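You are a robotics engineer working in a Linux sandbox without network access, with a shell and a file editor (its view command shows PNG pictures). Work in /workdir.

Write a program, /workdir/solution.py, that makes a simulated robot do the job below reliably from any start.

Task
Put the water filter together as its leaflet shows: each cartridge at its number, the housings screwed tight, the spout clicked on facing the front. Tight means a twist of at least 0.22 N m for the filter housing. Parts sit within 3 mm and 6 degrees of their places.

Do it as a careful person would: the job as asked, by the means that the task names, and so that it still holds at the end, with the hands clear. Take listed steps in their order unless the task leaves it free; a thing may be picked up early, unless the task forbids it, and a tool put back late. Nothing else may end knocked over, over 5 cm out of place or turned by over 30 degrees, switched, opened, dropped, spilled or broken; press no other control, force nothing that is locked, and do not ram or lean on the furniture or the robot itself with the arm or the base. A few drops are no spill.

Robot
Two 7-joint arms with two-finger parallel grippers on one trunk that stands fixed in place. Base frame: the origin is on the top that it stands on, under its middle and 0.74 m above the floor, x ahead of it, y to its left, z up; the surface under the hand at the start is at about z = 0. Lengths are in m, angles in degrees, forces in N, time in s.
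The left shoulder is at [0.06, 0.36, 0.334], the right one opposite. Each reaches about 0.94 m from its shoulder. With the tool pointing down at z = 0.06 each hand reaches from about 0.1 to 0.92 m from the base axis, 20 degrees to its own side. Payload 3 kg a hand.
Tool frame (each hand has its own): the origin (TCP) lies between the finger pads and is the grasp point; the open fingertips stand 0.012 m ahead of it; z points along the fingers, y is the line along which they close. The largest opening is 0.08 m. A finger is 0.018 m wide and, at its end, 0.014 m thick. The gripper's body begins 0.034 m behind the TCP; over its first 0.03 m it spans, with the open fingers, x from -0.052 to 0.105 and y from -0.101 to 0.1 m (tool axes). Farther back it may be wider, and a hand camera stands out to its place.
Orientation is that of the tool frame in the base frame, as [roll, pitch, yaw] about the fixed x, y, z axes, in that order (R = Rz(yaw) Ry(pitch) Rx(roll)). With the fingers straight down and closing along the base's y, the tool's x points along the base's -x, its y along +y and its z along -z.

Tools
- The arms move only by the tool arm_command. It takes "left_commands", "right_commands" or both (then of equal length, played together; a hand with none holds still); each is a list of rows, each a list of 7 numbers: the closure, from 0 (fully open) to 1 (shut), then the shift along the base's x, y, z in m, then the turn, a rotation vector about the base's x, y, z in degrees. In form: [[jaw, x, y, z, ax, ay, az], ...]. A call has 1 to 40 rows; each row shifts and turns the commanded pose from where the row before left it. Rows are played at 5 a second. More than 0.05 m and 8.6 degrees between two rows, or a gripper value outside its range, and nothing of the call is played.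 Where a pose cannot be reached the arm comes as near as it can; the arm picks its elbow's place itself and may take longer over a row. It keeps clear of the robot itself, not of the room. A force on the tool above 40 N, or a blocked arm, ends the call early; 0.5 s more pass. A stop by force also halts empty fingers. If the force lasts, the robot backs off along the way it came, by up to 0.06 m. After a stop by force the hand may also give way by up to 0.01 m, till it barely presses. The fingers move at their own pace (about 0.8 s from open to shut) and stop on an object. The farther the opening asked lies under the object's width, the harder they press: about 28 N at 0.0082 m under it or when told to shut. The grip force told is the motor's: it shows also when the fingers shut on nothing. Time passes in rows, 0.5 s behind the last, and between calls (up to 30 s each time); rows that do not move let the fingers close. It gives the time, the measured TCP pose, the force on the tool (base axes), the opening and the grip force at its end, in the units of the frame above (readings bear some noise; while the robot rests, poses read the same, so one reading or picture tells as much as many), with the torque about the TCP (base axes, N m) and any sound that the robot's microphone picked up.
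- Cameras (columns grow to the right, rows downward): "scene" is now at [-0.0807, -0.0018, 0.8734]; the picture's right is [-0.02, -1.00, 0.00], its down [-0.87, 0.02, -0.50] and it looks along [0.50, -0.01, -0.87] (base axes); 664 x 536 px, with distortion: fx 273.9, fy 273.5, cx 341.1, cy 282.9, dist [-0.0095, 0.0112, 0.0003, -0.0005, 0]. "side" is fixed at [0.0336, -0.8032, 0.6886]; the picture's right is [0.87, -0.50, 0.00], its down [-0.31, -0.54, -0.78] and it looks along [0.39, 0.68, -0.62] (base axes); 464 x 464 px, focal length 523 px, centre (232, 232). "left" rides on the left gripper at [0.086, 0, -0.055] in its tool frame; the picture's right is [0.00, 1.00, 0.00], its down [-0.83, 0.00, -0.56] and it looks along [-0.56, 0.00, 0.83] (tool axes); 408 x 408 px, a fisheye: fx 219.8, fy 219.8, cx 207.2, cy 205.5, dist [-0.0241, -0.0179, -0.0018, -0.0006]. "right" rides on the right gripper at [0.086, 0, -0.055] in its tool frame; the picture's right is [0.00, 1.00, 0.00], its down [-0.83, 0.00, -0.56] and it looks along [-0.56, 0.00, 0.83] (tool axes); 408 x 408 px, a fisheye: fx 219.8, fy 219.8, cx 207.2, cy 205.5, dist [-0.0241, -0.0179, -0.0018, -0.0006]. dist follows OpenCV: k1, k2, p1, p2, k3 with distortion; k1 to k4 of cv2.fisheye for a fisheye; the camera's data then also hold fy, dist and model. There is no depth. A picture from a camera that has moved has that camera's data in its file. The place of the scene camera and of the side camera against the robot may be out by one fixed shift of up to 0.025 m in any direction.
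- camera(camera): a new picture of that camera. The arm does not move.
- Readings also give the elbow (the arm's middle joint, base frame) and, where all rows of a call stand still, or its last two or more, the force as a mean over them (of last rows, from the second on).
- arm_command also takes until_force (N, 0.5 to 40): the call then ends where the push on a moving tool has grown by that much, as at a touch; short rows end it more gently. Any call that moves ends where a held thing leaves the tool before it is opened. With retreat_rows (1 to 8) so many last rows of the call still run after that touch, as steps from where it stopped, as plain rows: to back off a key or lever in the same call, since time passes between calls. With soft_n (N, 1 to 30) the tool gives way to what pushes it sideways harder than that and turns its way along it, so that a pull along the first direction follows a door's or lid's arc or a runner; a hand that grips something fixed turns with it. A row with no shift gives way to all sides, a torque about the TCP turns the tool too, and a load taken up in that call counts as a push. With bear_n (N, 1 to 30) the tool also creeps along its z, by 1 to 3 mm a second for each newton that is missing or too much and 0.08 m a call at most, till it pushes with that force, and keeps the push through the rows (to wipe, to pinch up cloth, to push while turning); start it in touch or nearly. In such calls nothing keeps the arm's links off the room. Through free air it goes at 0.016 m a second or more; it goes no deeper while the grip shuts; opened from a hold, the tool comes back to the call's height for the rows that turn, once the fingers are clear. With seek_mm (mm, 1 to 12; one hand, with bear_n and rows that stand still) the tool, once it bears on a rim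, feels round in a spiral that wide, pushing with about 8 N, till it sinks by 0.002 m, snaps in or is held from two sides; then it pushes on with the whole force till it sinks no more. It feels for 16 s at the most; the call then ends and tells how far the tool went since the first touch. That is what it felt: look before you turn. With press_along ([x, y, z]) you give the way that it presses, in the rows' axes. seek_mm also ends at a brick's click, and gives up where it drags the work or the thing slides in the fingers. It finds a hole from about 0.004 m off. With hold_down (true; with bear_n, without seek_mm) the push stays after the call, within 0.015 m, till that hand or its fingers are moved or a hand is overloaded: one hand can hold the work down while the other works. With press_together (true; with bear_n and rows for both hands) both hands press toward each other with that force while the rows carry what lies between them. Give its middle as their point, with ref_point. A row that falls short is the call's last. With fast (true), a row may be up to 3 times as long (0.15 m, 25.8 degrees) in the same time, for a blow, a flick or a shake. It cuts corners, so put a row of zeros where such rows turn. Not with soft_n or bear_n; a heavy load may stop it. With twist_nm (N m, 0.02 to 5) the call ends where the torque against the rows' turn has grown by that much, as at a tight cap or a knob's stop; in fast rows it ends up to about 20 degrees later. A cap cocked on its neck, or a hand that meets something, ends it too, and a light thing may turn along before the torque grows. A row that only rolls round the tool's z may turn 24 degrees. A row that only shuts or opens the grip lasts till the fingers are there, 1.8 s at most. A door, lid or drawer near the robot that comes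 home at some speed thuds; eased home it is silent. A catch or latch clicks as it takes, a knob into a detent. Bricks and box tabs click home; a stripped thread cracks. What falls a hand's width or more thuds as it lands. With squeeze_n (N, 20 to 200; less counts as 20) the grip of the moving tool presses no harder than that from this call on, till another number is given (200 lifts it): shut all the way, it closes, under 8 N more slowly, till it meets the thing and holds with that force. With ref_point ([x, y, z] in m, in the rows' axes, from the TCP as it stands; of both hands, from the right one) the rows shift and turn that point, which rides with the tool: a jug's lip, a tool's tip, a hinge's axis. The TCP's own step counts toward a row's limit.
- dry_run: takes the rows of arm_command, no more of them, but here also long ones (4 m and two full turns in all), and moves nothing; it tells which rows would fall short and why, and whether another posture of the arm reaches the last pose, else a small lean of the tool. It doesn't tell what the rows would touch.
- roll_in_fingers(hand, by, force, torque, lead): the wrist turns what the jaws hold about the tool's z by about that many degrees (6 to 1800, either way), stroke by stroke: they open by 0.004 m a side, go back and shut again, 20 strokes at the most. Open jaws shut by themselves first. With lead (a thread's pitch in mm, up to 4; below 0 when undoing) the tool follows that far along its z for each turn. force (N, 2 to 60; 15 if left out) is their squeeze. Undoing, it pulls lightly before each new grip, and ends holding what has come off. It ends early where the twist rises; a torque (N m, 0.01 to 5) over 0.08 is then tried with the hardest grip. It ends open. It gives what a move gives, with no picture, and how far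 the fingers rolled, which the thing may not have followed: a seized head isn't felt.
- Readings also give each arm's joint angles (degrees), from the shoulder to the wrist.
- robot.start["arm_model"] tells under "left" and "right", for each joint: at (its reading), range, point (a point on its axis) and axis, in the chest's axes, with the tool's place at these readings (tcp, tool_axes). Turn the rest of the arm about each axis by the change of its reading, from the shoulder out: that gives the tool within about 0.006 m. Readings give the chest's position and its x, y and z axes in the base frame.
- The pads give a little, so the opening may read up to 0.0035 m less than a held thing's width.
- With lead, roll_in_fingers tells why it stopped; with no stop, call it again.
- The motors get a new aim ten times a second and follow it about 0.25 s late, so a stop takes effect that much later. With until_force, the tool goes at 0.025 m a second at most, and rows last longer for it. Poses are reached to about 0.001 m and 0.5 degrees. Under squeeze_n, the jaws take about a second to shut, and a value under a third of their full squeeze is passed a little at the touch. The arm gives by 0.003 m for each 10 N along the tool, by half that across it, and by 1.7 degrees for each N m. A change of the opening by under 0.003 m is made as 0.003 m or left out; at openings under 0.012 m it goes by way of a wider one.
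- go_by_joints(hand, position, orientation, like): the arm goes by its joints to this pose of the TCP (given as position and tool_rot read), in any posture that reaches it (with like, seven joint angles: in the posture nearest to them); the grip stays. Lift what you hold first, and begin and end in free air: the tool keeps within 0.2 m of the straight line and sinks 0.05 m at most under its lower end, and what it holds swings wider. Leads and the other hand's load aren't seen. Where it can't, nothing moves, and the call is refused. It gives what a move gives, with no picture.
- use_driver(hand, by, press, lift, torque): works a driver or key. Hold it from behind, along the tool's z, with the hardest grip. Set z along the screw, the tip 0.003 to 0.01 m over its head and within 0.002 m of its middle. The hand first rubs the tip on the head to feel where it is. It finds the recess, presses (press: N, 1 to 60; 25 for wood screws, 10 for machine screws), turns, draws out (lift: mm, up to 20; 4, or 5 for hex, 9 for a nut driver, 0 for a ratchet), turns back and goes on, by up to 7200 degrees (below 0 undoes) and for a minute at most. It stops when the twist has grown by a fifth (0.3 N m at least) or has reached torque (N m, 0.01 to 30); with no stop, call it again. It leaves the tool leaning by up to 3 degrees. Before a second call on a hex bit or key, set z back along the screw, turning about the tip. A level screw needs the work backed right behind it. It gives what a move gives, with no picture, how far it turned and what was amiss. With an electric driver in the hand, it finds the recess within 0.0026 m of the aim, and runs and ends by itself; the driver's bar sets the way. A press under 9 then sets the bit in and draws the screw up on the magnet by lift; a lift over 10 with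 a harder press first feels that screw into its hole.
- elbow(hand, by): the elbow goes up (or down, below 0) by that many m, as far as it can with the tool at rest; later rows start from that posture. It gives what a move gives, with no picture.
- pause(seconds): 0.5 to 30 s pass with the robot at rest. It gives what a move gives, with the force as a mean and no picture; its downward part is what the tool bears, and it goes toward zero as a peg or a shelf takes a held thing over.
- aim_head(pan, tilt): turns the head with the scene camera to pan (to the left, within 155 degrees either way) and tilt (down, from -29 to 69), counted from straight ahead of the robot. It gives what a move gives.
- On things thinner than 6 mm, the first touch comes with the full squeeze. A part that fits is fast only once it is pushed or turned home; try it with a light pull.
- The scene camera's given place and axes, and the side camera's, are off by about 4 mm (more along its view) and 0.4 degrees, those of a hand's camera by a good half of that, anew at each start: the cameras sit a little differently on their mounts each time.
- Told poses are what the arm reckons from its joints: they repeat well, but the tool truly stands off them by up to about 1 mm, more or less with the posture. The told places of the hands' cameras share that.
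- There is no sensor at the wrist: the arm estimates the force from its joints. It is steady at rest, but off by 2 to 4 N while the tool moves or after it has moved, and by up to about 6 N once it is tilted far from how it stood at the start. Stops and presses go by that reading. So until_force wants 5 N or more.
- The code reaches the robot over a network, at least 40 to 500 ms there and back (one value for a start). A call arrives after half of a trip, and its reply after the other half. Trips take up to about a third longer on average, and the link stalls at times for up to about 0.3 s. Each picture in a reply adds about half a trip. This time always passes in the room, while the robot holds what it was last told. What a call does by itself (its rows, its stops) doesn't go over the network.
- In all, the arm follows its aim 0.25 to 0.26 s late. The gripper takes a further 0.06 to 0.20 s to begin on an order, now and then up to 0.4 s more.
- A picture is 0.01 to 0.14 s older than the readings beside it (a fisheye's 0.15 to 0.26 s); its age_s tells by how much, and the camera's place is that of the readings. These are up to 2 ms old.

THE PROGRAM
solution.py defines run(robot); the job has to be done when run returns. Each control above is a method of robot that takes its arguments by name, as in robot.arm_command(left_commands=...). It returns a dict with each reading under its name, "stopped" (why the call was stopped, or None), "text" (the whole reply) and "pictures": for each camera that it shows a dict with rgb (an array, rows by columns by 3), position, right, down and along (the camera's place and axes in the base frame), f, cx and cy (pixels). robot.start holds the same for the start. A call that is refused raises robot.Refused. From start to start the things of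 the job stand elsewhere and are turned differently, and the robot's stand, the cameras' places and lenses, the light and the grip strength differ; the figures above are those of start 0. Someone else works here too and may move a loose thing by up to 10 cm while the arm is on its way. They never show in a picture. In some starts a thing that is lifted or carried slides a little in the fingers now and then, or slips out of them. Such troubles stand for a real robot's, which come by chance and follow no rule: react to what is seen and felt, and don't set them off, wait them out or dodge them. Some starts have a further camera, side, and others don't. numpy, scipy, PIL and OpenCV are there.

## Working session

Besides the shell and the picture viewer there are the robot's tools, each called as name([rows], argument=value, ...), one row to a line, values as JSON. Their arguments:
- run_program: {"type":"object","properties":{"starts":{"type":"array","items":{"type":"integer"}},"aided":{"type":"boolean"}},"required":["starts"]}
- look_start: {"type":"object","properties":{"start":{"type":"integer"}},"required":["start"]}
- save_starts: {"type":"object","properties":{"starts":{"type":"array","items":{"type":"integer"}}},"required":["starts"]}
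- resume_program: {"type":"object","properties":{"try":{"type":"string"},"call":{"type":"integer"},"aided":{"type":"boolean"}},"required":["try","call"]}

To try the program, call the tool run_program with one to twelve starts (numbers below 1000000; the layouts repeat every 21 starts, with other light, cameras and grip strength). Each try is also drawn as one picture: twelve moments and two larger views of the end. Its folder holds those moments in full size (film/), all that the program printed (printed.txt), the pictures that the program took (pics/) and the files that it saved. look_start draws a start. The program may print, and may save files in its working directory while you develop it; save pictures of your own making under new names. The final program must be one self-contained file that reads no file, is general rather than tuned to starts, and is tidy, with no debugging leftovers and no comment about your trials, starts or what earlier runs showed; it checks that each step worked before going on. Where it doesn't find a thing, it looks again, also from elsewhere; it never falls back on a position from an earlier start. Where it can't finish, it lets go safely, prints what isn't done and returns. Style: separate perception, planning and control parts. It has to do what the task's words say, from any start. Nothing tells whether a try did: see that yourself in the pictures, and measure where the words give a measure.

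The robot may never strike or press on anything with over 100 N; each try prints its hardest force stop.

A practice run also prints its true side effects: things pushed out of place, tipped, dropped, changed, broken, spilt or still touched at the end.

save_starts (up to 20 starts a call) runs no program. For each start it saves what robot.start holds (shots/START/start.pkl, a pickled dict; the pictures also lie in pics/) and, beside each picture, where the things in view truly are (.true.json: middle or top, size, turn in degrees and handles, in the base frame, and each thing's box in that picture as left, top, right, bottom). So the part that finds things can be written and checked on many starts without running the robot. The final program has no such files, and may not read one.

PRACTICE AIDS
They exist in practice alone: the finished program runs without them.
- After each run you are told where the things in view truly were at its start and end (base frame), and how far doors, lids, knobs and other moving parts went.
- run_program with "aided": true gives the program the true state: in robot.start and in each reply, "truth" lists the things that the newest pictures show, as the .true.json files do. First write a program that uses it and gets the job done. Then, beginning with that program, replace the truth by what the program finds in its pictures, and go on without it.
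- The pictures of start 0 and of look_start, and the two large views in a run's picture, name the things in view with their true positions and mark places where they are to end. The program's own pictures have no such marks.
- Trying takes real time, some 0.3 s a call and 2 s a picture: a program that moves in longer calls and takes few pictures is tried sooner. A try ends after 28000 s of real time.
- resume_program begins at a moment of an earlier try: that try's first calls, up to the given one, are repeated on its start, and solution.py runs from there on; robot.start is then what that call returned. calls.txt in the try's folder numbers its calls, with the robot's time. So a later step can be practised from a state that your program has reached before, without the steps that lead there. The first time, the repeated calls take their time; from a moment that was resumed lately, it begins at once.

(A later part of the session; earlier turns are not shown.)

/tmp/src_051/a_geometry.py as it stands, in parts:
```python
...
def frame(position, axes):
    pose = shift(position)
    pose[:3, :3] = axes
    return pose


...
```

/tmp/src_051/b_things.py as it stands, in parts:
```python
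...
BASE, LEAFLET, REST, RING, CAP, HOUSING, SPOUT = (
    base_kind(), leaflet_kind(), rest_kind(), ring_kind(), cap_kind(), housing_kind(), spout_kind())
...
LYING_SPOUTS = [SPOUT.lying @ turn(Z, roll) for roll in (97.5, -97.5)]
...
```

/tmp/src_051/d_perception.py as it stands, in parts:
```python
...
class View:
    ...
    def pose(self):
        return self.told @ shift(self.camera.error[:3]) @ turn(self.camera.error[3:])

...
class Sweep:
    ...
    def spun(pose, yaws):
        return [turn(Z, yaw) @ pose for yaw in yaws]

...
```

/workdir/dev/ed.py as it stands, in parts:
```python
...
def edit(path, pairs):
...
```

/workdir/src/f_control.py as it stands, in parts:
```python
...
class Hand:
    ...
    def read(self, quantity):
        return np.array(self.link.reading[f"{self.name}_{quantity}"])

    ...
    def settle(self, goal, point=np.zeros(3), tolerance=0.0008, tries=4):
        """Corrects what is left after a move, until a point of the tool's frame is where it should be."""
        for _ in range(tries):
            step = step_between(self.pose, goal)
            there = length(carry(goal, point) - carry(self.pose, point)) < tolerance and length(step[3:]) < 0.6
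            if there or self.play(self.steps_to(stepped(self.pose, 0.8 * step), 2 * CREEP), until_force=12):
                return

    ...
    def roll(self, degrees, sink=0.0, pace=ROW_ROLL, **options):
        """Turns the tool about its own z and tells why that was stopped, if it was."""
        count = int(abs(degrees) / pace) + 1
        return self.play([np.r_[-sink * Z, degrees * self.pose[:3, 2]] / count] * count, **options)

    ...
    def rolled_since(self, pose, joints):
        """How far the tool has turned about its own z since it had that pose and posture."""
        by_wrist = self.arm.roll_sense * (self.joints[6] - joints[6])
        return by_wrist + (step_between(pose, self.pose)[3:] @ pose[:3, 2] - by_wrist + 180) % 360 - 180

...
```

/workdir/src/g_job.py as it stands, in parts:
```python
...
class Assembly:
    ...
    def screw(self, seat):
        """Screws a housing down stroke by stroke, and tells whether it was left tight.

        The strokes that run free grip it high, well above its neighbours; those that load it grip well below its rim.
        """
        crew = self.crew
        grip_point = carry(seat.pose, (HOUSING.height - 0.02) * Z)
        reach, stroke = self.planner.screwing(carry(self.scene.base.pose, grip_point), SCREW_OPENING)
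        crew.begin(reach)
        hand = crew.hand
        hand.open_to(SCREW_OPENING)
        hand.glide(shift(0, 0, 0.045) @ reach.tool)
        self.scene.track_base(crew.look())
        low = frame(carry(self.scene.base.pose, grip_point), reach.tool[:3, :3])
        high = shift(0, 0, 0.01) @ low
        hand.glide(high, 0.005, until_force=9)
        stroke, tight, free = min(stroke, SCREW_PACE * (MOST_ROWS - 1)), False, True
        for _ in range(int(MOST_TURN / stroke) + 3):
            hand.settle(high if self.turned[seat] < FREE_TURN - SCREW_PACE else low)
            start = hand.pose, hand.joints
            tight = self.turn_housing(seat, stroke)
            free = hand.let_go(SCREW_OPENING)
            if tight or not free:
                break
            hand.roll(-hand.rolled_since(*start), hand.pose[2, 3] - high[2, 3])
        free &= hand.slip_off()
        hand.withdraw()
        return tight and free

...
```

```bash
cd /workdir; cat > /tmp/e1.py <<'E'
exec(open('dev/ed.py').read())
edit('src/g_job.py', [
('''            hand.roll(-hand.rolled_since(*start), hand.pose[2, 3] - high[2, 3])
''','''            hand.settle(frame(high[:3, 3], hand.pose[:3, :3]), tolerance=0.003)
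            hand.roll(-hand.rolled_since(*start))
'''),
])
E
python /tmp/e1.py; grep -n "LYING_SPOUTS" src/*.py; grep -n "def stances_of" -B2 -A24 src/d_perception.py; grep -n "def askew" -A22 src/d_perception.py; sed -n 199,250p src/b_things.py
```

```text
src/b_things.py:218:LYING_SPOUTS = [SPOUT.lying @ turn(Z, roll) for roll in (97.5, -97.5)]
src/d_perception.py:371:        return [spun(pose, range(0, 360, 12)) for pose in [np.eye(4)] + LYING_SPOUTS]
src/e_planning.py:121:    lying = LYING_SPOUTS if kind is SPOUT else [as_held]
359-
360-
361:def stances_of(kind, fallen):
362-    """Groups of poses, with the middle over the origin, in which a thing may rest; a fallen one has more of them."""
363-    def spun(pose, yaws):
364-        return [turn(Z, yaw) @ pose for yaw in yaws]
365-
366-    if kind in (BASE, LEAFLET):
367-        return [spun(np.eye(4), range(-30, 31, 3))]
368-    if kind is REST:
369-        return [spun(np.eye(4), range(-90, 90, 4))]
370-    if kind is SPOUT:
371-        return [spun(pose, range(0, 360, 12)) for pose in [np.eye(4)] + LYING_SPOUTS]
372-    floors = (0, REST_TOP, DECK) if fallen or kind is RING else (0,)
373-    ends = [np.eye(4)] + [kind.inverted] * (kind is HOUSING and fallen)
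374-    standing = [[shift(0, 0, floor) @ end] for floor in floors for end in ends]
375-    return standing if kind is RING or kind is CAP and not fallen else standing + [spun(kind.lying, range(0, 360, 12))]
376-
377-
378-def attitudes_of(kind):
379-    """Orientations of a round thing, in groups of the same lean."""
380-    return [[turn(Z, yaw) @ turn(Y, lean) for yaw in np.linspace(0, 360, int(18 * np.sin(np.radians(lean))) + 2)[1:]]
381-            for lean in range(0, 181 if kind is HOUSING else 91, 15)]
382-
383-
384-def is_reversed(thing, views, known):
385-    """Whether a part that has the same outline either way round shows its top where its foot was taken to be."""
325:    def askew(self, kind, known, unseen):
326-        """Judged guesses for a fallen thing that does not rest plainly on the table. They count a little less."""
327-        if kind is SPOUT:
328-            raised = [turn(Z, yaw) @ kind.lying @ turn(Z, roll) for yaw in range(0, 360, 12) for roll in (0, 40, -40)]
329-            guesses = self.fittest(self.guesses(kind, raised, known, 12), known)
330-        else:
331-            guesses = list(self.leaning(kind, known))
332-        if unseen and kind.colours[0][0] in PALE:
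333-            guesses += self.on_deck(kind, known)
334-        if kind is SPOUT:
335-            rolled = [Thing(kind, guess.pose @ turn(Z, roll)) for guess in guesses for roll in range(0, 360, 20)]
336-            guesses = self.fittest(rolled, known)
337-        guesses = [fit(guess, self.views, known, ASKEW, 0.008)[0] for guess in guesses]
338-        found = [judged(guess, self.views, known, ASKEW, 0.004) for guess in guesses]
339-        return [(0.75 * merit, thing) for merit, thing in found]
340-
341-    def find(self, kind, known, expected=None, fallen=False):
342-        """The thing of that kind that the views bear out best, or None. An expected one is given some preference."""
343-        def possible(judgements):
344-            return [(merit, thing) for merit, thing in judgements if is_possible(thing, known)]
345-
346-        count = 4 if kind.colours[0][0] in PALE else 2
347-        guesses = [guess for stances in stances_of(kind, fallen) for guess in self.guesses(kind, stances, known, count)]
def spout_kind():
    """Its tube points along -x."""
    solids = [Drum(0.0147, 0, 0.015), Drum(0.0108, 0, 0.063)]
    solids += [Rod(start, end, 0.00375) for start, end in zip(SPOUT_TUBE, SPOUT_TUBE[1:])]
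    tube = np.vstack([np.linspace(start, end, 3, endpoint=False) for start, end in zip(SPOUT_TUBE, SPOUT_TUBE[1:])])
    edges = [rim(0.0147, 0, "steel", count=14), flanks(0.0147, 0.002, 0.012, "steel"),
             flanks(0.0108, 0.03, 0.058, "steel"), outline(tube, np.gradient(tube, axis=0), "steel", 0.00375)]
    edges += [rim(radius, z, "steel", count=18, sides=(1,), silhouette=False)
              for radius, z in ((0.0145, 0.0147), (0.0082, 0.0628))]
    socket = [ring_of(7) * 0.011 + z * Z for z in (0.004, 0.012)]
    colours = [("steel", np.vstack(socket + [filling(0.007, 0.025, 0.058, 3)]), 1),
               ("steel", tube[2:], 1), ("steel", grid((0.035, -0.085), (-0.02, 0.02), 0.01), -0.5)]
    return Kind("spout", 0.015, 0.063, solids, edges, colours,
                bounds=((-0.064, -0.015, 0), (0.015, 0.015, 0.063)), symmetric=False)


BASE, LEAFLET, REST, RING, CAP, HOUSING, SPOUT = (
    base_kind(), leaflet_kind(), rest_kind(), ring_kind(), cap_kind(), housing_kind(), spout_kind())
SPOUT.lying = shift(0, 0, 0.0128) @ turn(Y, SPOUT_LEAN) @ shift(-SPOUT.middle)
LYING_SPOUTS = [SPOUT.lying @ turn(Z, roll) for roll in (97.5, -97.5)]
CARTRIDGES = [cartridge_kind(number + 1, colour) for number, colour in enumerate(("white", "green", "black"))]


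def load_balls(load):
    """Balls that cover a part, in the frame in which its pose is given."""
    kind = load.kind
    if kind is RING:
        balls = np.c_[ring_of(10) * RING_RADIUS + RING_WALL * Z, np.full(10, 0.004)]
    else:
        radius = min(0.45 * kind.radius, kind.height / 2)
        levels = np.linspace(radius, kind.height - radius, int(kind.height / 0.02) + 1)
        balls = np.vstack([np.c_[ring_of(6) * (kind.radius - radius) + z * Z, np.full(6, radius)] for z in levels])
    if kind is SPOUT:
        balls = np.vstack([balls, np.c_[SPOUT_TUBE, np.full(len(SPOUT_TUBE), 0.005)]])
    return np.c_[carry(load.pose, balls[:, :3]), balls[:, 3]]


class Seat:
    """Where a part belongs, in the base's frame, and from how far above it the part begins to engage."""

    def __init__(self, name, kind, at, floor, entry):
        self.name, self.kind, self.pose, self.entry = name, kind, shift(*at, floor), entry - floor


CARTRIDGE_TOP, CAP_TOP, THREAD_LENGTH, THREAD_PITCH = 0.133, 0.139, 0.009, 0.003
SEATS = ([Seat(f"ring {n}", RING, at, DECK, PEG_TOP) for n, at in enumerate(NECKS, 1)]
         + [Seat(kind.name, kind, at, DECK, PEG_TOP) for kind, at in zip(CARTRIDGES, NECKS)]
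         + [Seat(f"cap {n}", CAP, at, CAP_TOP - CAP.height, CARTRIDGE_TOP) for n, at in enumerate(NECKS, 1)]
         + [Seat(f"housing {n}", HOUSING, at, DECK + RING.height, CAP_TOP) for n, at in enumerate(NECKS, 1)]
         + [Seat("spout", SPOUT, NIPPLE, DECK, NIPPLE_TOP)])
```

```bash
cd /workdir; sed -n 255,582p src/d_perception.py
```

```text
        self.wanted = np.ones(self.spots.shape[:2], bool)
        if middle is not None:
            self.wanted = length((self.spots - middle)[..., :2]) < radius

    def layer(self, level, evidence):
        """The evidence of all views together on one level plane. Only every third spot is projected exactly."""
        size = self.wanted.shape[::-1]
        sparse = cv2.resize(self.spots, np.floor_divide(size, 3)) + level * CELL * Z
        return sum(view.sample(image, cv2.resize(view.project(sparse).astype(np.float32), size))
                   for view, image in zip(self.views, evidence))

    def scores(self, colours, stances, known):
        """For each stance and spot, how well the views agree with coloured points there."""
        (rows, columns), margin = self.wanted.shape, 65
        sums = np.zeros((len(stances), rows, columns, 2), np.float32)
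        for colour, points, weight in colours:
            evidence = [view.evidence(colour, known) for view in self.views]
            cells = np.round(carry(np.array(stances), points) / CELL).astype(int) + (margin, margin, 0)
            for level in np.unique(cells[..., 2]):
                layer = self.layer(level, evidence) * np.float32([weight, max(weight, 0)]) / len(points)
                layer = np.pad(layer, ((margin, margin), (margin, margin), (0, 0)))
                for stance, point in np.argwhere(cells[..., 2] == level):
                    i, j, _ = cells[stance, point]
                    sums[stance] += layer[i:i + rows, j:j + columns]
        found, seen = np.moveaxis(sums, -1, 0)
        least_seen = 0.7 * len(self.views) ** 0.5 * sum(max(weight, 0) for _, _, weight in colours)
        found /= np.maximum(seen, least_seen, out=seen)
        return found * (self.wanted & on_table(self.spots, known))

    def guesses(self, kind, stances, known, count):
        """The likeliest poses of a thing of that kind, no two of them alike."""
        scores = self.scores(kind.colours, stances, known)
        for index in np.argsort(-scores.max(0), axis=None)[:400]:
            i, j = np.unravel_index(index, self.wanted.shape)
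            best = np.argmax(scores[:, i, j])
            if scores[best, i, j] > 0.15:
                guess = Thing(kind, shift(self.spots[i, j]) @ stances[best])
                scores[:, max(i - 3, 0):i + 4, max(j - 3, 0):j + 4] = 0
                if is_possible(guess, known):
                    yield guess
                    count -= 1
            if not count:
                return

    def leaning(self, kind, known):
        """Guesses for a thing that leans on something, around the place where its colour shows most."""
        (colour, points, _), heights = kind.colours[0], np.arange(0.01, 0.16, 0.008)
        blobs = self.scores([(colour, filling(0.012, -0.004, 0.004, 2), 1)], [shift(z * Z) for z in heights], known)
        level, i, j = np.unravel_index(np.argmax(gaussian_filter(blobs ** 2, (1.5, 3, 3))), blobs.shape)
        near = Sweep(self.views, self.spots[i, j], 0.045)
        for attitudes in attitudes_of(kind):
            stances = [shift(z * Z - attitude[:3, :3] @ points.mean(0)) @ attitude
                       for z in heights[level] + np.arange(-8, 9) * CELL for attitude in attitudes]
            stances = [stance for stance in stances if Thing(kind, stance).floor > -0.004]
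            yield from near.guesses(kind, stances, known, 1) if stances else []

    def fittest(self, guesses, known):
        """The few of many guesses whose edges the nearest views bear out best."""
        found = [fit(guess, sorted(self.views, key=lambda view: length(view.pose[:3, 3] - guess.middle))[:3],
                     known, ON_TABLE, 0.008, stride=3) for guess in guesses if is_possible(guess, known)]
        return [thing for thing, _ in sorted(found, key=lambda pair: -pair[1])[:10]]

    def on_deck(self, kind, known):
        """Guesses for a pale thing that lies or stands on the base, where only its edges give it away."""
        deck = grid(np.linspace(-0.048, 0.048, 7), BODY_MIDDLE + np.linspace(-0.152, 0.152, 20), DECK)
        spots = carry(known[0].pose, deck)
        yaws = range(0, 180 if kind.symmetric else 360, 22)
        stances = [turn(Z, yaw) @ kind.lying for yaw in yaws] + [np.eye(4)]
        return self.fittest([Thing(kind, shift(spot) @ stance) for spot in spots for stance in stances], known)

    def askew(self, kind, known, unseen):
        """Judged guesses for a fallen thing that does not rest plainly on the table. They count a little less."""
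        if kind is SPOUT:
            raised = [turn(Z, yaw) @ kind.lying @ turn(Z, roll) for yaw in range(0, 360, 12) for roll in (0, 40, -40)]
            guesses = self.fittest(self.guesses(kind, raised, known, 12), known)
        else:
            guesses = list(self.leaning(kind, known))
        if unseen and kind.colours[0][0] in PALE:
            guesses += self.on_deck(kind, known)
        if kind is SPOUT:
            rolled = [Thing(kind, guess.pose @ turn(Z, roll)) for guess in guesses for roll in range(0, 360, 20)]
            guesses = self.fittest(rolled, known)
        guesses = [fit(guess, self.views, known, ASKEW, 0.008)[0] for guess in guesses]
        found = [judged(guess, self.views, known, ASKEW, 0.004) for guess in guesses]
        return [(0.75 * merit, thing) for merit, thing in found]

    def find(self, kind, known, expected=None, fallen=False):
        """The thing of that kind that the views bear out best, or None. An expected one is given some preference."""
        def possible(judgements):
            return [(merit, thing) for merit, thing in judgements if is_possible(thing, known)]

        count = 4 if kind.colours[0][0] in PALE else 2
        guesses = [guess for stances in stances_of(kind, fallen) for guess in self.guesses(kind, stances, known, count)]
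        guesses += [guess.reversed() for guess in guesses if kind is HOUSING and 45 < guess.lean < 135]
        found = possible(judged(guess, self.views, known, ON_TABLE, 0.008) for guess in guesses)
        if best_of(found):
            found += possible(judged(guess, self.views, known, ON_TABLE, 0.004) for guess in nudged(best_of(found)))
        if expected:
            merit, thing = judged(expected, self.views, known, ON_TABLE, 0.004)
            found.append((1.5 * merit, thing))
        if fallen and len(self.views) > 2 and not best_of(found, BEYOND_DOUBT):
            found += possible(self.askew(kind, known, unseen=not best_of(found, SURE_MERIT)))
        thing = best_of(found)
        return thing.reversed() if thing and fallen and is_reversed(thing, self.views, known) else thing


def stances_of(kind, fallen):
    """Groups of poses, with the middle over the origin, in which a thing may rest; a fallen one has more of them."""
    def spun(pose, yaws):
        return [turn(Z, yaw) @ pose for yaw in yaws]

    if kind in (BASE, LEAFLET):
        return [spun(np.eye(4), range(-30, 31, 3))]
    if kind is REST:
        return [spun(np.eye(4), range(-90, 90, 4))]
    if kind is SPOUT:
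        return [spun(pose, range(0, 360, 12)) for pose in [np.eye(4)] + LYING_SPOUTS]
    floors = (0, REST_TOP, DECK) if fallen or kind is RING else (0,)
    ends = [np.eye(4)] + [kind.inverted] * (kind is HOUSING and fallen)
    standing = [[shift(0, 0, floor) @ end] for floor in floors for end in ends]
    return standing if kind is RING or kind is CAP and not fallen else standing + [spun(kind.lying, range(0, 360, 12))]


def attitudes_of(kind):
    """Orientations of a round thing, in groups of the same lean."""
    return [[turn(Z, yaw) @ turn(Y, lean) for yaw in np.linspace(0, 360, int(18 * np.sin(np.radians(lean))) + 2)[1:]]
            for lean in range(0, 181 if kind is HOUSING else 91, 15)]


def is_reversed(thing, views, known):
    """Whether a part that has the same outline either way round shows its top where its foot was taken to be."""
    if thing.kind is CAP:
        return sum(hollow_on_top(thing, view, known) for view in views) > 0
    return thing.kind in CARTRIDGES and number_near_foot(thing, views, known)


def hollow_on_top(cap, view, known):
    """A vote, the stronger the closer the view, by the dark inner wall that shows in a cap's open end."""
    eye = carry(inverse(cap.pose), view.pose[:3, 3])
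    face = (eye[2] > 0) * CAP.height * Z
    far_side = ring_of(36)[ring_of(36) @ unit(eye * (1, 1, 0)) < 0.1]
    points = carry(cap.pose, np.multiply.outer(CAP_RIM + CAP_HOLLOW, far_side) + face)
    shown = view.shows(points.reshape(-1, 3), known).reshape(points.shape[:2]).all(0)
    if shown.sum() < 6 or length(eye - face) > 0.3 or abs(unit(eye - face)[2]) < 0.3:
        return 0.0
    shades = np.log(view.sample(view.rgb[..., 0], view.project(points[:, shown])) + 0.05)
    hollow = np.median(shades[:len(CAP_RIM)].max(0) - shades[len(CAP_RIM):].min(0)) > 0.08
    return (1 if hollow == (eye[2] > 0) else -1) / length(eye) ** 2


def number_near_foot(thing, views, known):
    """Whether a cartridge's printed number, which sits nearer to its top, shows nearer to its foot."""
    spokes, steps = ring_of(60), []
    for view, levels in itertools.product(views, (NUMBER_TOP, thing.kind.height - NUMBER_TOP)):
        points = carry(thing.pose, spokes * thing.kind.radius + levels[:, None, None] * Z)
        sight = view.pose[:3, 3] - points
        usable = (np.sum(unit(sight) * (spokes @ thing.pose[:3, :3].T), -1) > 0.3) & (length(sight) < 0.35)
        usable &= view.shows(points.reshape(-1, 3), known).reshape(usable.shape)
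        shades = np.log(view.sample(view.rgb.mean(-1), view.project(points)) + 0.05)
        bends = np.abs(np.roll(shades, 2, 1) - 2 * shades + np.roll(shades, -2, 1))
        steps.append(bends[usable & np.roll(usable, 2, 1) & np.roll(usable, -2, 1)])
    upper, lower = np.concatenate(steps[::2]), np.concatenate(steps[1::2])
    return min(len(upper), len(lower)) > 20 and lower.mean() > 1.5 * upper.mean() + 0.02


def nudged(thing):
    """Other starts for a fit, which may otherwise hang on a highlight or a shadow."""
    return [Thing(thing.kind, shift(0.005 * spoke) @ thing.pose) for spoke in ring_of(4)]


def is_possible(thing, known):
    """Whether a thing would be clear of the known ones, with something to rest on or to lean against."""
    points = np.maximum(carry(thing.pose, thing.kind.flesh), (-np.inf, -np.inf, 0.006))
    if thing.kind is not LEAFLET and nearest_surface(known + POST, points).min() < -0.003:
        return False
    if thing.floor < 0.008 and not thing.is_askew:
        return True
    balls = load_balls(thing)
    return (nearest_surface(known + POST, balls[:, :3]) - balls[:, 3]).min() < 0.007


def judged(guess, views, known, spread, doubt, pivot=None):
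    """The merit of a guess once it is fitted, from 0 to 1, and the fitted thing.

    Colour helps to search the table for a grey thing but says little from close by; there its edges count twice.
    So they do where glare has washed out the colour of a part that is only being followed.
    """
    thing, support = fit(guess, views, known, spread, doubt, pivot)
    if spread != ON_TABLE and thing.kind.colours[0][0] in PALE:
        return support ** 2, thing
    score, sight = colour_score(thing, views, known)
    return max(score, support if spread in (AT_REST, PROPPED) else 0) * support * ramp(sight, 0.1, 0.4), thing


def best_of(judgements, least=LEAST_MERIT):
    merit, thing = max(judgements, key=lambda pair: pair[0], default=(0.0, None))
    return thing if merit > least else None


def find_in_hand(load, tool, view):
    """A held part's pose in the tool's frame, as the hand's own camera shows it, or None."""
    if load.kind is RING:
        slides, spread, pivot = RING_SLIDES, RING_IN_HAND, tool @ shift(load.middle * (1, 0, 1))
    else:
        foot, axis = load.pose[:3, 3], unit(load.pose[:3, 2] * (1, 0, 1))
        slides, spread = SLIDES + ([] if load.kind.symmetric else [turn(Z, 10), turn(Z, -10)]), IN_HAND
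        pivot = tool @ frame(foot - axis * (foot @ axis), np.c_[np.cross(Y, axis), Y, axis])
    guesses = [Thing(load.kind, pivot @ slide @ inverse(pivot) @ tool @ load.pose) for slide in slides]
    found = [judged(guess, [view], [], spread, 0.003, pivot) for guess in guesses]
    thing = best_of(found + [(1.3 * found[0][0], found[0][1])])
    return thing and Thing(load.kind, inverse(tool) @ thing.pose)


def is_in_hand(load, tool, view):
    """Whether the hand's own camera shows a part just there in the tool's frame."""
    return judged(Thing(load.kind, tool @ load.pose), [view], [], ON_SEAT[:2] + (0.001, 2.0, 2.0, 1.0), 0.002)[0] > 0.4


class Scene:
    """What stands on the table, as far as the pictures have shown it."""

    def __init__(self):
        self.base, self.fixtures, self.loose, self.filled, self.fallen = None, [], [], [], set()

    def place_of(self, seat):
        return self.base.pose @ seat.pose

    def mounted(self, but=None):
        return [Thing(seat.kind, self.place_of(seat)) for seat in self.filled if seat is not but]

    def things(self, but=None):
        if not self.base:
            return []
        return [thing for thing in [self.base] + self.fixtures + self.loose if thing is not but] + self.mounted(but)

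    def find_fixtures(self, views):
        sweep = Sweep(views)
        base = sweep.find(BASE, [], self.base)
        leaflet = base and sweep.find(LEAFLET, [base], *self.fixtures[:1])
        if not leaflet:
            raise Lost("the base and its leaflet were not seen")
        self.base, self.fixtures = base, [leaflet]

    def calibrate(self, camera, views):
        """Finds how a camera sits on its hand, from views of the base from several sides."""
        for doubt in (0.008, 0.003):
            self.base, _ = fit(self.base, views, self.mounted(), ON_TABLE, doubt, camera=camera)

    def find_parts(self, views, held):
        """Looks for all parts that are neither mounted nor held, surest colours first. Tells whether any is missing."""
        self.find_fixtures(views)
        sweep, self.loose = Sweep(views), []
        self.fixtures += filter(None, [sweep.find(REST, self.things())])
        wanted = [seat.kind for seat in SEATS if seat not in self.filled]
        for kind in held:
            wanted.remove(kind)
        for kind in sorted(wanted, key=SEARCH_ORDER.index):
            part = sweep.find(kind, self.things(), fallen=kind in self.fallen)
            seats = [seat for seat in self.open_seats() if seat.kind is kind and kind in self.fallen
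                     and (sits_on(part, self.place_of(seat)) if part else self.inspect(seat, views))]
            if seats:
                self.filled.append(seats[0])
            elif part:
                self.loose.append(part)
        return len(self.loose) + len(self.filled) + len(held) < len(SEATS)

    def strays(self, before):
        """The places of those parts of a kind that has been dropped which are not where one was before."""
        return [part.middle for part in self.loose if part.kind in self.fallen
                and all(length(part.middle - old.middle) > 0.015 for old in before if old.kind is part.kind)]

    def open_seats(self):
        """The seats on which a falling part could have come to rest as it should."""
        empty = [seat for seat in SEATS if seat not in self.filled]
        return [seat for seat in empty if seat.kind is empty[0].kind]

    def track(self, part, view):
        """Brings a loose part's pose up to date, and forgets the part if it is nowhere near."""
        others, spread, fallen = self.things(but=part), PROPPED if part.is_askew else AT_REST, part.kind in self.fallen
        found = (best_of([judged(guess, [view], others, spread, 0.004) for guess in [part] + nudged(part)], SURE_MERIT)
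                 or Sweep([view], part.middle, 0.13).find(part.kind, others, part, fallen))
        if not found:
            self.loose.remove(part)
            raise Lost(f"the {part.kind.name} is no longer where it was")
        part.pose = (found.reversed() if fallen and is_reversed(found, [view], others) else found).pose

    def track_neighbours(self, middle, view, held=()):
        """Follows the loose parts around a place if they have plainly left their spots."""
        for part in self.loose:
            others = self.things(but=part) + list(held)
            if length(part.middle - middle) < 0.25:
                score, sight = colour_score(part, [view], others)
                if sight > 0.6 and score < 0.15:
                    found = Sweep([view], part.middle, 0.13).find(part.kind, others, part)
                    part.pose = found.pose if found else part.pose

    def track_base(self, view, held=()):
        """Brings the base's pose up to date, if enough of it is in sight."""
        others = self.things(but=self.base) + list(held)
        if len(visible_edges(self.base, view, others)[0]) >= 25:
            base, support = fit(self.base, [view], others, BASE_AT_REST, 0.003)
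            if support < 0.35:
                raise Lost("the base is not where it was")
            self.base = base

    def inspect(self, seat, views):
        """The part on a seat, with its pose in the seat's frame, or None if there is none."""
        place = self.place_of(seat)
        guesses = [Thing(seat.kind, place @ stance) for stance in stances_on(seat)]
        thing = best_of([judged(guess, views, self.things(but=seat), ON_SEAT, 0.003) for guess in guesses])
        return thing and Thing(seat.kind, inverse(place) @ thing.pose)


def sits_on(part, place):
    """Whether a part has come to rest on a seat so that it only needs working down."""
    x, y, z = carry(inverse(place), part.middle) - part.kind.middle
    facing = part.kind.symmetric or angle_between(part.pose[:3, 0], place[:3, 0]) < 4
    return facing and np.hypot(x, y) < 0.007 and -0.004 < z < 0.02 and part.lean < (35 if part.kind is RING else 12)


def stances_on(seat):
    """Poses, in a seat's frame, in which a part may have come to rest on it."""
    if seat.kind is RING:
        cocked = shift(0, 0, 0.0095) @ turn(Y, 20) @ shift(-RING.middle)
        return [np.eye(4), shift(0, 0, NECK_TOP - DECK)] + [turn(Z, yaw) @ cocked for yaw in range(0, 360, 45)]
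    return [shift(0, 0, height) @ turn(Z, yaw) for height in (0, 0.006, 0.012) for yaw in (0, 8, -8)]
```

```bash
cd /workdir; cat > /tmp/e1.py <<'E'
exec(open('dev/ed.py').read())
edit('src/d_perception.py', [
('''        return [spun(pose, range(0, 360, 12)) for pose in [np.eye(4)] + LYING_SPOUTS]
''','''        return [spun(pose, range(0, 360, 12)) for pose in [np.eye(4)] + LYING_SPOUTS + [SPOUT.lying] * fallen]
'''),
])
E
python /tmp/e1.py; ./build.sh dev/wrap.py; cat dev/q29.py; cat dev/q34.py; grep -n "= find_parts" -A6 runs/051_start59/log.txt | grep "find_parts\|spout" | tail -18 | cut -c1-150
```

```text
2540 solution.py
# crops of a kind around its true place in the looks of one survey, with what the search finds:  run time kind
exec(open('/workdir/dev/rec.py').read())
R=Run(sys.argv[1]); i0=look_at(R,float(sys.argv[2])); kind=KINDS[sys.argv[3]]; sv=R.by[i0]['survey']
idx=R.tagged('survey',sv); views=[R.view(i) for i in idx]; sc=R.scene(idx[-1]); sc.fallen={kind}
t0=time.time(); sc.find_parts(views,[]); print('%.0fs'%(time.time()-t0),idx)
tr={x['name']+str(np.round(x['centre'],2)):x for i in idx for x in R.truth(i) if NAMES[kind.name] in x['name']}
for x in tr.values(): print('true',x['centre'],x['tilt'],x['yaw'])
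mine=[t for t in sc.loose if t.kind is kind]
for t in mine: print('found',centre(t),round(t.lean),R.err(t,idx)[0])
x=max(tr.values(),key=lambda x:x['tilt']); c=np.array(x['centre']); ims=[]
for v in views:
    p=v.project(c[None])[0]
    if 0<p[0]<408 and 0<p[1]<408:
        h=int(np.clip(220*0.07/length(v.pose[:3,3]-c),25,80))
        ims.append(label(cv2.resize(draw(v,mine,sc.things(),4,(c,h),R.raw(v.index)['rgb']),(300,300),interpolation=cv2.INTER_AREA),str(v.index)))
sheet(ims[:8],4)
import sys; A=sys.argv[1:]; sys.argv=sys.argv[:1]
exec(open('/workdir/dev/plan_run.py').read())
for a in A:
    run,t,name=a.split(':'); run='runs/'+run; R=Run(run); i0=look_at(R,float(t)); idx=R.tagged('survey',R.by[i0]['survey']); del R
    R,sc,H,P=setup(run,idx[-1]); kind=KINDS[name.replace('_',' ')]; sc.fallen={kind}; sc.find_parts([R.view(i) for i in idx],[])
    mine=[p for p in sc.loose if p.kind is kind]; part=max(mine,key=lambda p:p.lean); sc.loose=[p for p in sc.loose if p.kind is not kind or p is part]
    seat=[s for s in SEATS if s not in sc.filled and s.kind is kind][0]
    print(a,'in base',carry(inverse(sc.base.pose),part.middle)*1e3,'lean %.0f head %.0f'%(part.lean,heading(part.pose[:2,2])))
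    for k in range(4):
        t0=time.time()
        try: r=P.next_pick(seat)
        except Setback as e: print('  ',e); break
        if not r.grip: print('   shove',sh(r),'from part',(r.tool[:3,3]-part.middle)*1e3,'way',r.way_out*1e3,'%.0fs'%(time.time()-t0)); break
        h=H[r.hand]; h.joints=r.joints; sc.loose.remove(r.part); h.load=Thing(r.part.kind,inverse(r.grip.tool))
        try: p,seated=P.next_place(r.hand,seat)
        except Setback as e: print('  ',sh(r),e); break
        print('  ',r.part.kind.name,sh(r),'->',sh(p),'seated' if seated else 'lean %.0f'%Thing(kind,p.target).lean,'%.0fs'%(time.time()-t0)); h.load=None; h.joints=P.parking[r.hand]
        if seated: break
        sc.loose.append(Thing(r.part.kind,p.target)); part=sc.loose[-1]; P.failed.append(p)
    del R
1363:2070.8    = find_parts 
1367-          spout at [ 571.6 -102.3    9.6] lean 94.0 yaw 135.1 | err [-16.4  16.7 -27.4] true tilt 95 yaw 13.0 (12.4s)
1370:2085.2    = find_parts 
1374-          spout at [ 574.6 -101.6    9.6] lean 94.0 yaw 127.4 | err [-13.4  17.4 -27.4] true tilt 95 yaw 13.0 (13.0s)
1375-2085.2   spout: no spout is within reach
1388:2114.1    = find_parts 
1392-          spout at [ 570.9 -101.8    9.6] lean 94.0 yaw 127.4 | err [-17.1  17.2 -27.4] true tilt 95 yaw 13.0 (11.3s)
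1393-2114.1   spout: no spout is within reach
1406:2141.4    = find_parts 
1410-          spout at [ 552.9 -122.1   31.5] lean 0.0 yaw -16.3 | err [-35.1  -3.1  -5.5] true tilt 95 yaw 13.0 (11.6s)
1415:2156.9    = find_parts 
1419-          spout at [235.8 101.4  77.8] lean 95.2 yaw 142.8 | err [-352.2  220.4   40.8] true tilt 95 yaw 13.0 (70.8s)
1420-2156.9   spout: no spout is within reach
1431:2196.2    = find_parts 
1435-          spout at [ 576.  -100.8    9.6] lean 94.0 yaw 130.2 | err [-12.   18.2 -27.4] true tilt 95 yaw 13.0 (11.5s)
1438:2209.8    = find_parts 
1442-          spout at [ 571.9 -102.4    9.6] lean 94.0 yaw 127.0 | err [-16.1  16.6 -27.4] true tilt 95 yaw 13.0 (11.9s)
1443-2209.8   spout: no spout is within reach
```

```bash
cd /workdir; export OPENBLAS_NUM_THREADS=1; grep -n "spout at" runs/051_start59/log.txt | grep -v "= " | awk -F: '{print $1}' | while read n; do t=$(head -$n runs/051_start59/log.txt | grep "= find_parts" | tail -1 | awk '{print $1}'); echo $t $(sed -n ${n}p runs/051_start59/log.txt | cut -c1-130); done | tail -16 | head -9; (for t in 1560 1700; do timeout 250 python dev/q29.py runs/051_start59 $t spout; done) 2>&1 | tail -12
```

```text
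1693.5 spout at [ 511.5 -106.1 9.6] lean 94.0 yaw 18.1 | err [ 8.5 10.9 -27.4] true tilt 95 yaw 8.0 (12.8s)
1711.0 spout at [498.2 -96.8 9.6] lean 94.0 yaw -82.9 | err [ -4.8 20.2 -27.4] true tilt 95 yaw 8.0 (16.1s)
1768.0 spout at [516.6 -95.3 9.6] lean 94.0 yaw -78.5 | err [ -6.4 18.7 -27.4] true tilt 95 yaw 12.0 (17.6s)
1825.0 spout at [ 544.4 -102.5 9.6] lean 94.0 yaw -173.6 | err [ -0.6 12.5 -27.4] true tilt 95 yaw 10.0 (15.8s)
1880.6 spout at [ 564.5 -101.1 9.6] lean 94.0 yaw 142.0 | err [-23.5 17.9 -27.4] true tilt 95 yaw 13.0 (71.6s)
1937.5 spout at [236.7 2.1 79.1] lean 112.3 yaw -105.3 | err [-351.3 121.1 42.1] true tilt 95 yaw 13.0 (77.9s)
1981.8 spout at [ 575.9 -100.2 9.6] lean 94.0 yaw 145.2 | err [-12.1 18.8 -27.4] true tilt 95 yaw 13.0 (90.0s)
2021.5 spout at [ 585.2 -109.6 9.6] lean 94.0 yaw -167.8 | err [ -2.8 9.4 -27.4] true tilt 95 yaw 13.0 (11.8s)
2038.3 spout at [ 587.7 -104.5 9.6] lean 94.0 yaw -174.3 | err [ -0.3 14.5 -27.4] true tilt 95 yaw 13.0 (14.9s)
18s [825, 828, 830, 832, 835, 837, 840]
true [0.481, -0.111, 0.037] 95 -115.0
found [ 0.486 -0.092  0.01 ] 94 [  4.645  18.828 -27.39 ]
15s [872, 875, 877, 880, 882, 884]
true [0.503, -0.117, 0.037] 95 -82.0
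found [ 0.498 -0.097  0.01 ] 94 [ -4.824  20.208 -27.39 ]
```

View /workdir/v/a.png

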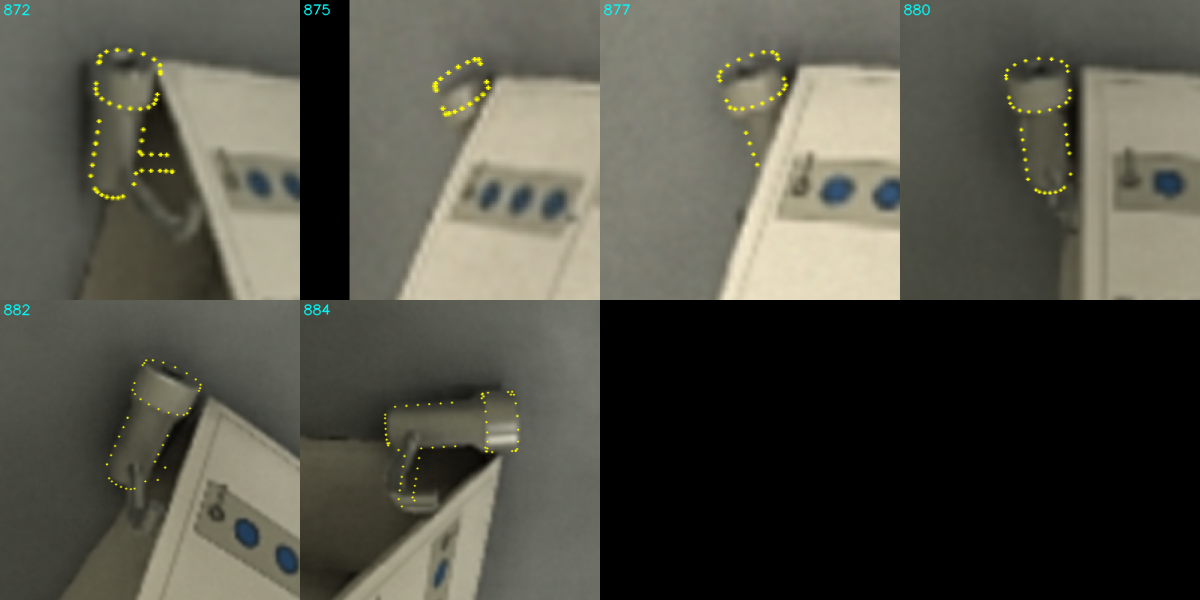

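```bash
cd /workdir; sed -n 375,572p src/e_planning.py; grep "= next_pick" runs/051_start59/log.txt | tail -9 | cut -c1-150
```

```text
def cheapest(reaches):
    return min(filter(None, reaches), key=lambda reach: reach.cost, default=None)


class Planner:
    """Chooses the part, the arm, the grip and the posture for each move. The arm that is not in use is parked."""

    def __init__(self, scene, hands):
        self.scene, self.hands, self.failed, self.barred, self.seatings = scene, hands, [], [], {}
        self.arms = {name: hand.arm for name, hand in hands.items()}
        self.parking = {name: arm.solve(lookout(name, 0.42), READY)[0][0] for name, arm in self.arms.items()}

    def workspace(self, hand, caution, ignored=()):
        things = [thing for thing in self.scene.things() if thing not in ignored]
        return Workspace(hand, self.arms, {**self.parking, hand: self.hands[hand].joints}, things, caution)

    def route(self, hand, goal):
        postures = {name: each.joints for name, each in self.hands.items()}
        load = self.hands[hand].load
        balls = np.vstack([finger_balls(self.hands[hand].gap)] + ([load_balls(load)] if load else []))
        for caution in CAUTIONS:
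            route = Workspace(hand, self.arms, postures, self.scene.things(), caution).route(goal, balls)
            if route:
                return route
        raise Barred(f"there is no clear way for the {hand} arm")

    def best(self, hand, reaches, caution, ignored=()):
        """The cheapest of the reaches that can be made. Those like one that has failed cost more or are left out."""
        def like(reach, others):
            return [other for other in others
                    if other.hand == hand and length(reach.tool[:3, 3] - other.tool[:3, 3]) < 0.03]

        reaches = [copy.copy(reach) for reach in reaches if not like(reach, self.barred)]
        for reach in reaches:
            for failed in like(reach, self.failed):
                reach.cost += 300 * ramp(length(step_between(reach.tool, failed.tool)[3:]), 60, 10)
        return cheapest(self.workspace(hand, caution, ignored).workable(reaches))

    def best_of_both(self, reaches):
        found = (cheapest(self.best(hand, reaches, caution) for hand in HANDS) for caution in CAUTIONS)
        return next(filter(None, found), None)

    def out_of_the_way(self, part):
        """A part and the rest under it do not count as obstacles to picking it up."""
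        return [part] + [thing for thing in self.scene.fixtures if thing.kind is REST and part.rests_on(thing)]

    def is_clear(self, reach):
        ignored = self.out_of_the_way(reach.part) if reach.part else ()
        return self.workspace(reach.hand, 1.0, ignored).hand_gaps([reach])[0] > 0

    def seat_targets(self, seat):
        return spun(shift(0, 0, seat.entry + 0.004 if seat.kind is RING else 0) @ self.scene.place_of(seat), seat.kind)

    def seating(self, hand, grip, seat, caution):
        if grip.needs_handover:
            hand, grip = OTHER[hand], upright_grips(CAP)[0]
        key = hand, grip.tool.tobytes(), caution
        if key not in self.seatings:
            self.seatings[key] = self.best(hand, place_reaches(grip, self.seat_targets(seat)), caution)
        return self.seatings[key]

    def picking(self, hand, part, grips, caution, ignored=()):
        return self.best(hand, pick_reaches(part, grips), caution, self.out_of_the_way(part) + list(ignored))

    def direct_pick(self, part, seat, caution, ignored=()):
        """The best way to pick a part up in a grip in which it can be seated."""
        picks = []
        for hand in HANDS:
            grips = [copy.copy(grip) for grip in grips_on(part) if self.seating(hand, grip, seat, caution)]
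            for grip in grips:
                grip.cost += self.seating(hand, grip, seat, caution).cost
            picks.append(self.picking(hand, part, grips, caution, ignored))
        return cheapest(picks)

    def room_at(self, spots, part):
        """How far spots are from all but a part, and from where the arms cannot work."""
        wall = self.scene.base.pose[0, 3] + CORNER_FROM_BASE[0]
        return np.min([nearest_surface(self.scene.things(but=part) + POST, spots), wall - spots[:, 0] - 0.12,
                       nearest_surface([arm.pedestal for arm in self.arms.values()], spots) - 0.08], axis=0)

    def spot_costs(self, spots, part):
        return 0.15 * length(spots - self.scene.base.middle) - np.minimum(self.room_at(spots, part), 0.12)

    def free_spots(self, part):
        """Roomy places for a part on the table near the base, best first."""
        spots, chosen = grid(np.arange(0.16, 0.6, 0.02), np.arange(-0.5, 0.51, 0.02), 0.01), []
        spots = spots[self.room_at(spots, part) > 0.07]
        for spot in spots[np.argsort(self.spot_costs(spots, part))] * (1, 1, 0):
            if len(chosen) < 6 and all(length(spot - other) > 0.08 for other in chosen):
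                chosen.append(spot)
        return chosen

    def leads_on(self, part, seat, caution, ignored):
        """Whether a part that rests there could be seated, or at least turned nearer to upright."""
        lean = LYING if part.lean > 135 else UPRIGHT
        picks = (self.picking(hand, part, grips_to_rest(part, lean), caution, ignored)
                 for hand in HANDS if part.lean > 45)
        return (any(pick and self.staging(pick.hand, pick.grip, None, caution, lean, part) for pick in picks)
                or bool(self.direct_pick(part, seat, caution, ignored)))

    def staging(self, hand, grip, seat, caution, lean, part=None):
        """A way to put a part down on a free spot; the one for the seat has to be of use there."""
        for spot in self.free_spots(part):
            reaches = place_reaches(grip, [shift(spot) @ pose for pose in resting_poses(grip, lean)])
            for _ in range(1 if lean != LYING and grip.kind.symmetric else 4):
                reach = self.best(hand, reaches, caution, [part])
                if not reach:
                    break
                if not fits(grip.kind, seat) or self.leads_on(Thing(grip.kind, reach.target), seat, caution, [part]):
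                    return reach
                reaches = [other for other in reaches if length(step_between(other.target, reach.target)[3:]) > 40]
        return None

    def staged_pick(self, part, seat, caution, lean=UPRIGHT):
        """The best way to pick a part up in a grip in which it can be put down elsewhere."""
        grips = {hand: grips_to_rest(part, lean) for hand in HANDS}
        for _ in range(8):
            pick = cheapest(self.picking(hand, part, grips[hand], caution) for hand in HANDS)
            if not pick or self.staging(pick.hand, pick.grip, seat, caution, lean, part):
                return pick
            grips[pick.hand].remove(pick.grip)
        return None

    def relaid_pick(self, part, seat, caution):
        """The same for a part that cannot be stood up from where it is, and is laid down another way first."""
        return self.staged_pick(part, seat, caution, LYING) if part.lean > 45 else None

    def clearing_pick(self, part, seat, caution):
        """The best way to pick up a neighbour that keeps the hands from a part, alone or with others."""
        def free(*others):
            picks = (self.picking(hand, part, grips_to_rest(part, LYING), caution, others) for hand in HANDS)
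            return self.leads_on(part, seat, caution, others) or part.lean > 45 and any(picks)

        neighbours = sorted((other for other in self.scene.loose if other is not part),
                            key=lambda other: length(other.middle - part.middle))[:3]
        if free() or not free(*neighbours):
            return None
        picks = (plan(other, seat, caution) for other in [*filter(free, neighbours), *neighbours]
                 for plan in (self.staged_pick, self.relaid_pick))
        return next(filter(None, picks), None)

    def shove_cost(self, part, way):
        """The less, the more room the hands would have once a part is shoved that way; None if that way is blocked."""
        others, skin = self.scene.things(but=part) + POST, carry(part.pose, part.kind.skin)
        path = skin + np.outer((0.1, 0.2, 0.4, 0.7, 1), way)[:, None]
        if nearest_surface(others, path).min() < min(nearest_surface(others, skin).min(), 0.003) - 0.003:
            return None
        moved = Thing(part.kind, shift(way) @ part.pose)
        picks = pick_reaches(moved, grips_on(moved))
        gap = self.workspace(HANDS[0], 1.0, [part]).hand_gaps(picks).max() if picks else 0.0
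        return 8000 * (self.spot_costs(moved.middle[None], part)[0] + 0.12) + 40000 * max(0.008 - gap, 0)

    def shoving(self, part):
        """The best way to shove a part a little way towards more room."""
        costs, reaches = {}, []
        for reach in shoving_reaches(part):
            way = tuple(reach.way_out.round(4))
            costs[way] = costs[way] if way in costs else self.shove_cost(part, reach.way_out)
            if costs[way] is not None:
                reach.cost += costs[way]
                reaches.append(reach)
        return cheapest(self.best(hand, reaches, CAUTIONS[-1], [part]) for hand in HANDS)

    def next_pick(self, seat):
        """The best way to get a part for a seat, or at least to get at it; one that lies on the base goes first."""
        parts, self.seatings = [part for part in self.scene.loose if part.kind is seat.kind], {}
        parts = [part for part in parts if part.floor > DECK - 0.005] or parts
        for plan, caution in by_preference((self.direct_pick, self.staged_pick, self.relaid_pick, self.clearing_pick)):
            pick = cheapest(plan(part, seat, caution) for part in parts)
            if pick:
                return pick
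        reach = cheapest(map(self.shoving, parts))
        if not reach:
            raise Lost(f"no {seat.kind.name} is within reach")
        return reach

    def next_place(self, hand, seat):
        """The way to seat what a hand holds, with True, or else to put it down on the table, with False."""
        grip, self.seatings = self.hands[hand].grip, {}
        for goal, caution in by_preference(["seated"] * fits(grip.kind, seat) + [UPRIGHT, LYING, INVERTED]):
            if goal == "seated":
                reach = self.seating(hand, grip, seat, caution)
            else:
                reach = self.staging(hand, grip, seat, caution, goal)
            if reach:
                return reach, goal == "seated"
        raise Setback(f"there is no place for the {grip.kind.name}")

    def meeting(self, hand):
        """Reaches for the hand that holds a cap and for the other, which takes it crosswise from the far end."""
        grip, facing = self.hands[hand].grip, shift(MEETING_POINT) @ turn(X, 90 if hand == "left" else -90)
        giving = self.best(hand, meeting_reaches(grip, [facing @ spin for spin in SPINS]), CAUTIONS[1])
        targets = [giving.target @ turn(Z, heading(grip.tool[:2, 1]) + half) for half in (0, 180) if giving]
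        taking = self.best(OTHER[hand], meeting_reaches(upright_grips(CAP)[0], targets), CAUTIONS[1])
        if not taking:
            raise Setback("the hands cannot meet")
        return giving, taking

1289.7   = next_pick <left [455.6 415.8  28.7] tilt 26 yaw -33 cost 223 q [ -1.  13.  -3. 124.  -5.  69. -31.]> (10.0s)
1331.9   = next_pick <right [ 319.3 -279.3   90.9] tilt 15 yaw 15 cost 247 q [ 10. -26.   7. 157.   4.  64.  -1.]> (2.2s)
1472.4   = next_pick <right [416.  -31.1  51.5] tilt 25 yaw -102 cost 570 q [ 16. -12.  23. 157.  56.  24.  91.]> (1.5s)
1513.5   = next_pick <right [407.2 -63.1  15.4] tilt 0 yaw 49 cost 1251 q [ 21.   1.  19. 145.  -1.  33.  -8.]> (4.3s)
1580.8   = next_pick <right [419.2 -95.1  17. ] tilt -12 yaw 66 cost 1807 q [  3.  -8.  33. 158.  30.  21. -57.]> (4.4s)
1646.6   = next_pick <right [ 443.  -127.7   18.1] tilt -25 yaw 96 cost 2377 q [ -11.   -4.   29.  152.   48.   37. -119.]> (4.3s)
1711.0   = next_pick <right [ 441.6 -127.8   18.1] tilt -25 yaw 97 cost 2311 q [   1.   -4.   18.  152.   47.   36. -118.]> (4.8s)
1768.0   = next_pick <right [ 462.5 -130.5   18.1] tilt 25 yaw -79 cost 2549 q [ 44.   0. -28. 146.  42.  39.  60.]> (4.6s)
1825.0   = next_pick <right [ 488.5 -129.3   18.1] tilt -25 yaw 96 cost 1773 q [-72.  25.  84. 147.   0.  28. -86.]> (4.2s)
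```

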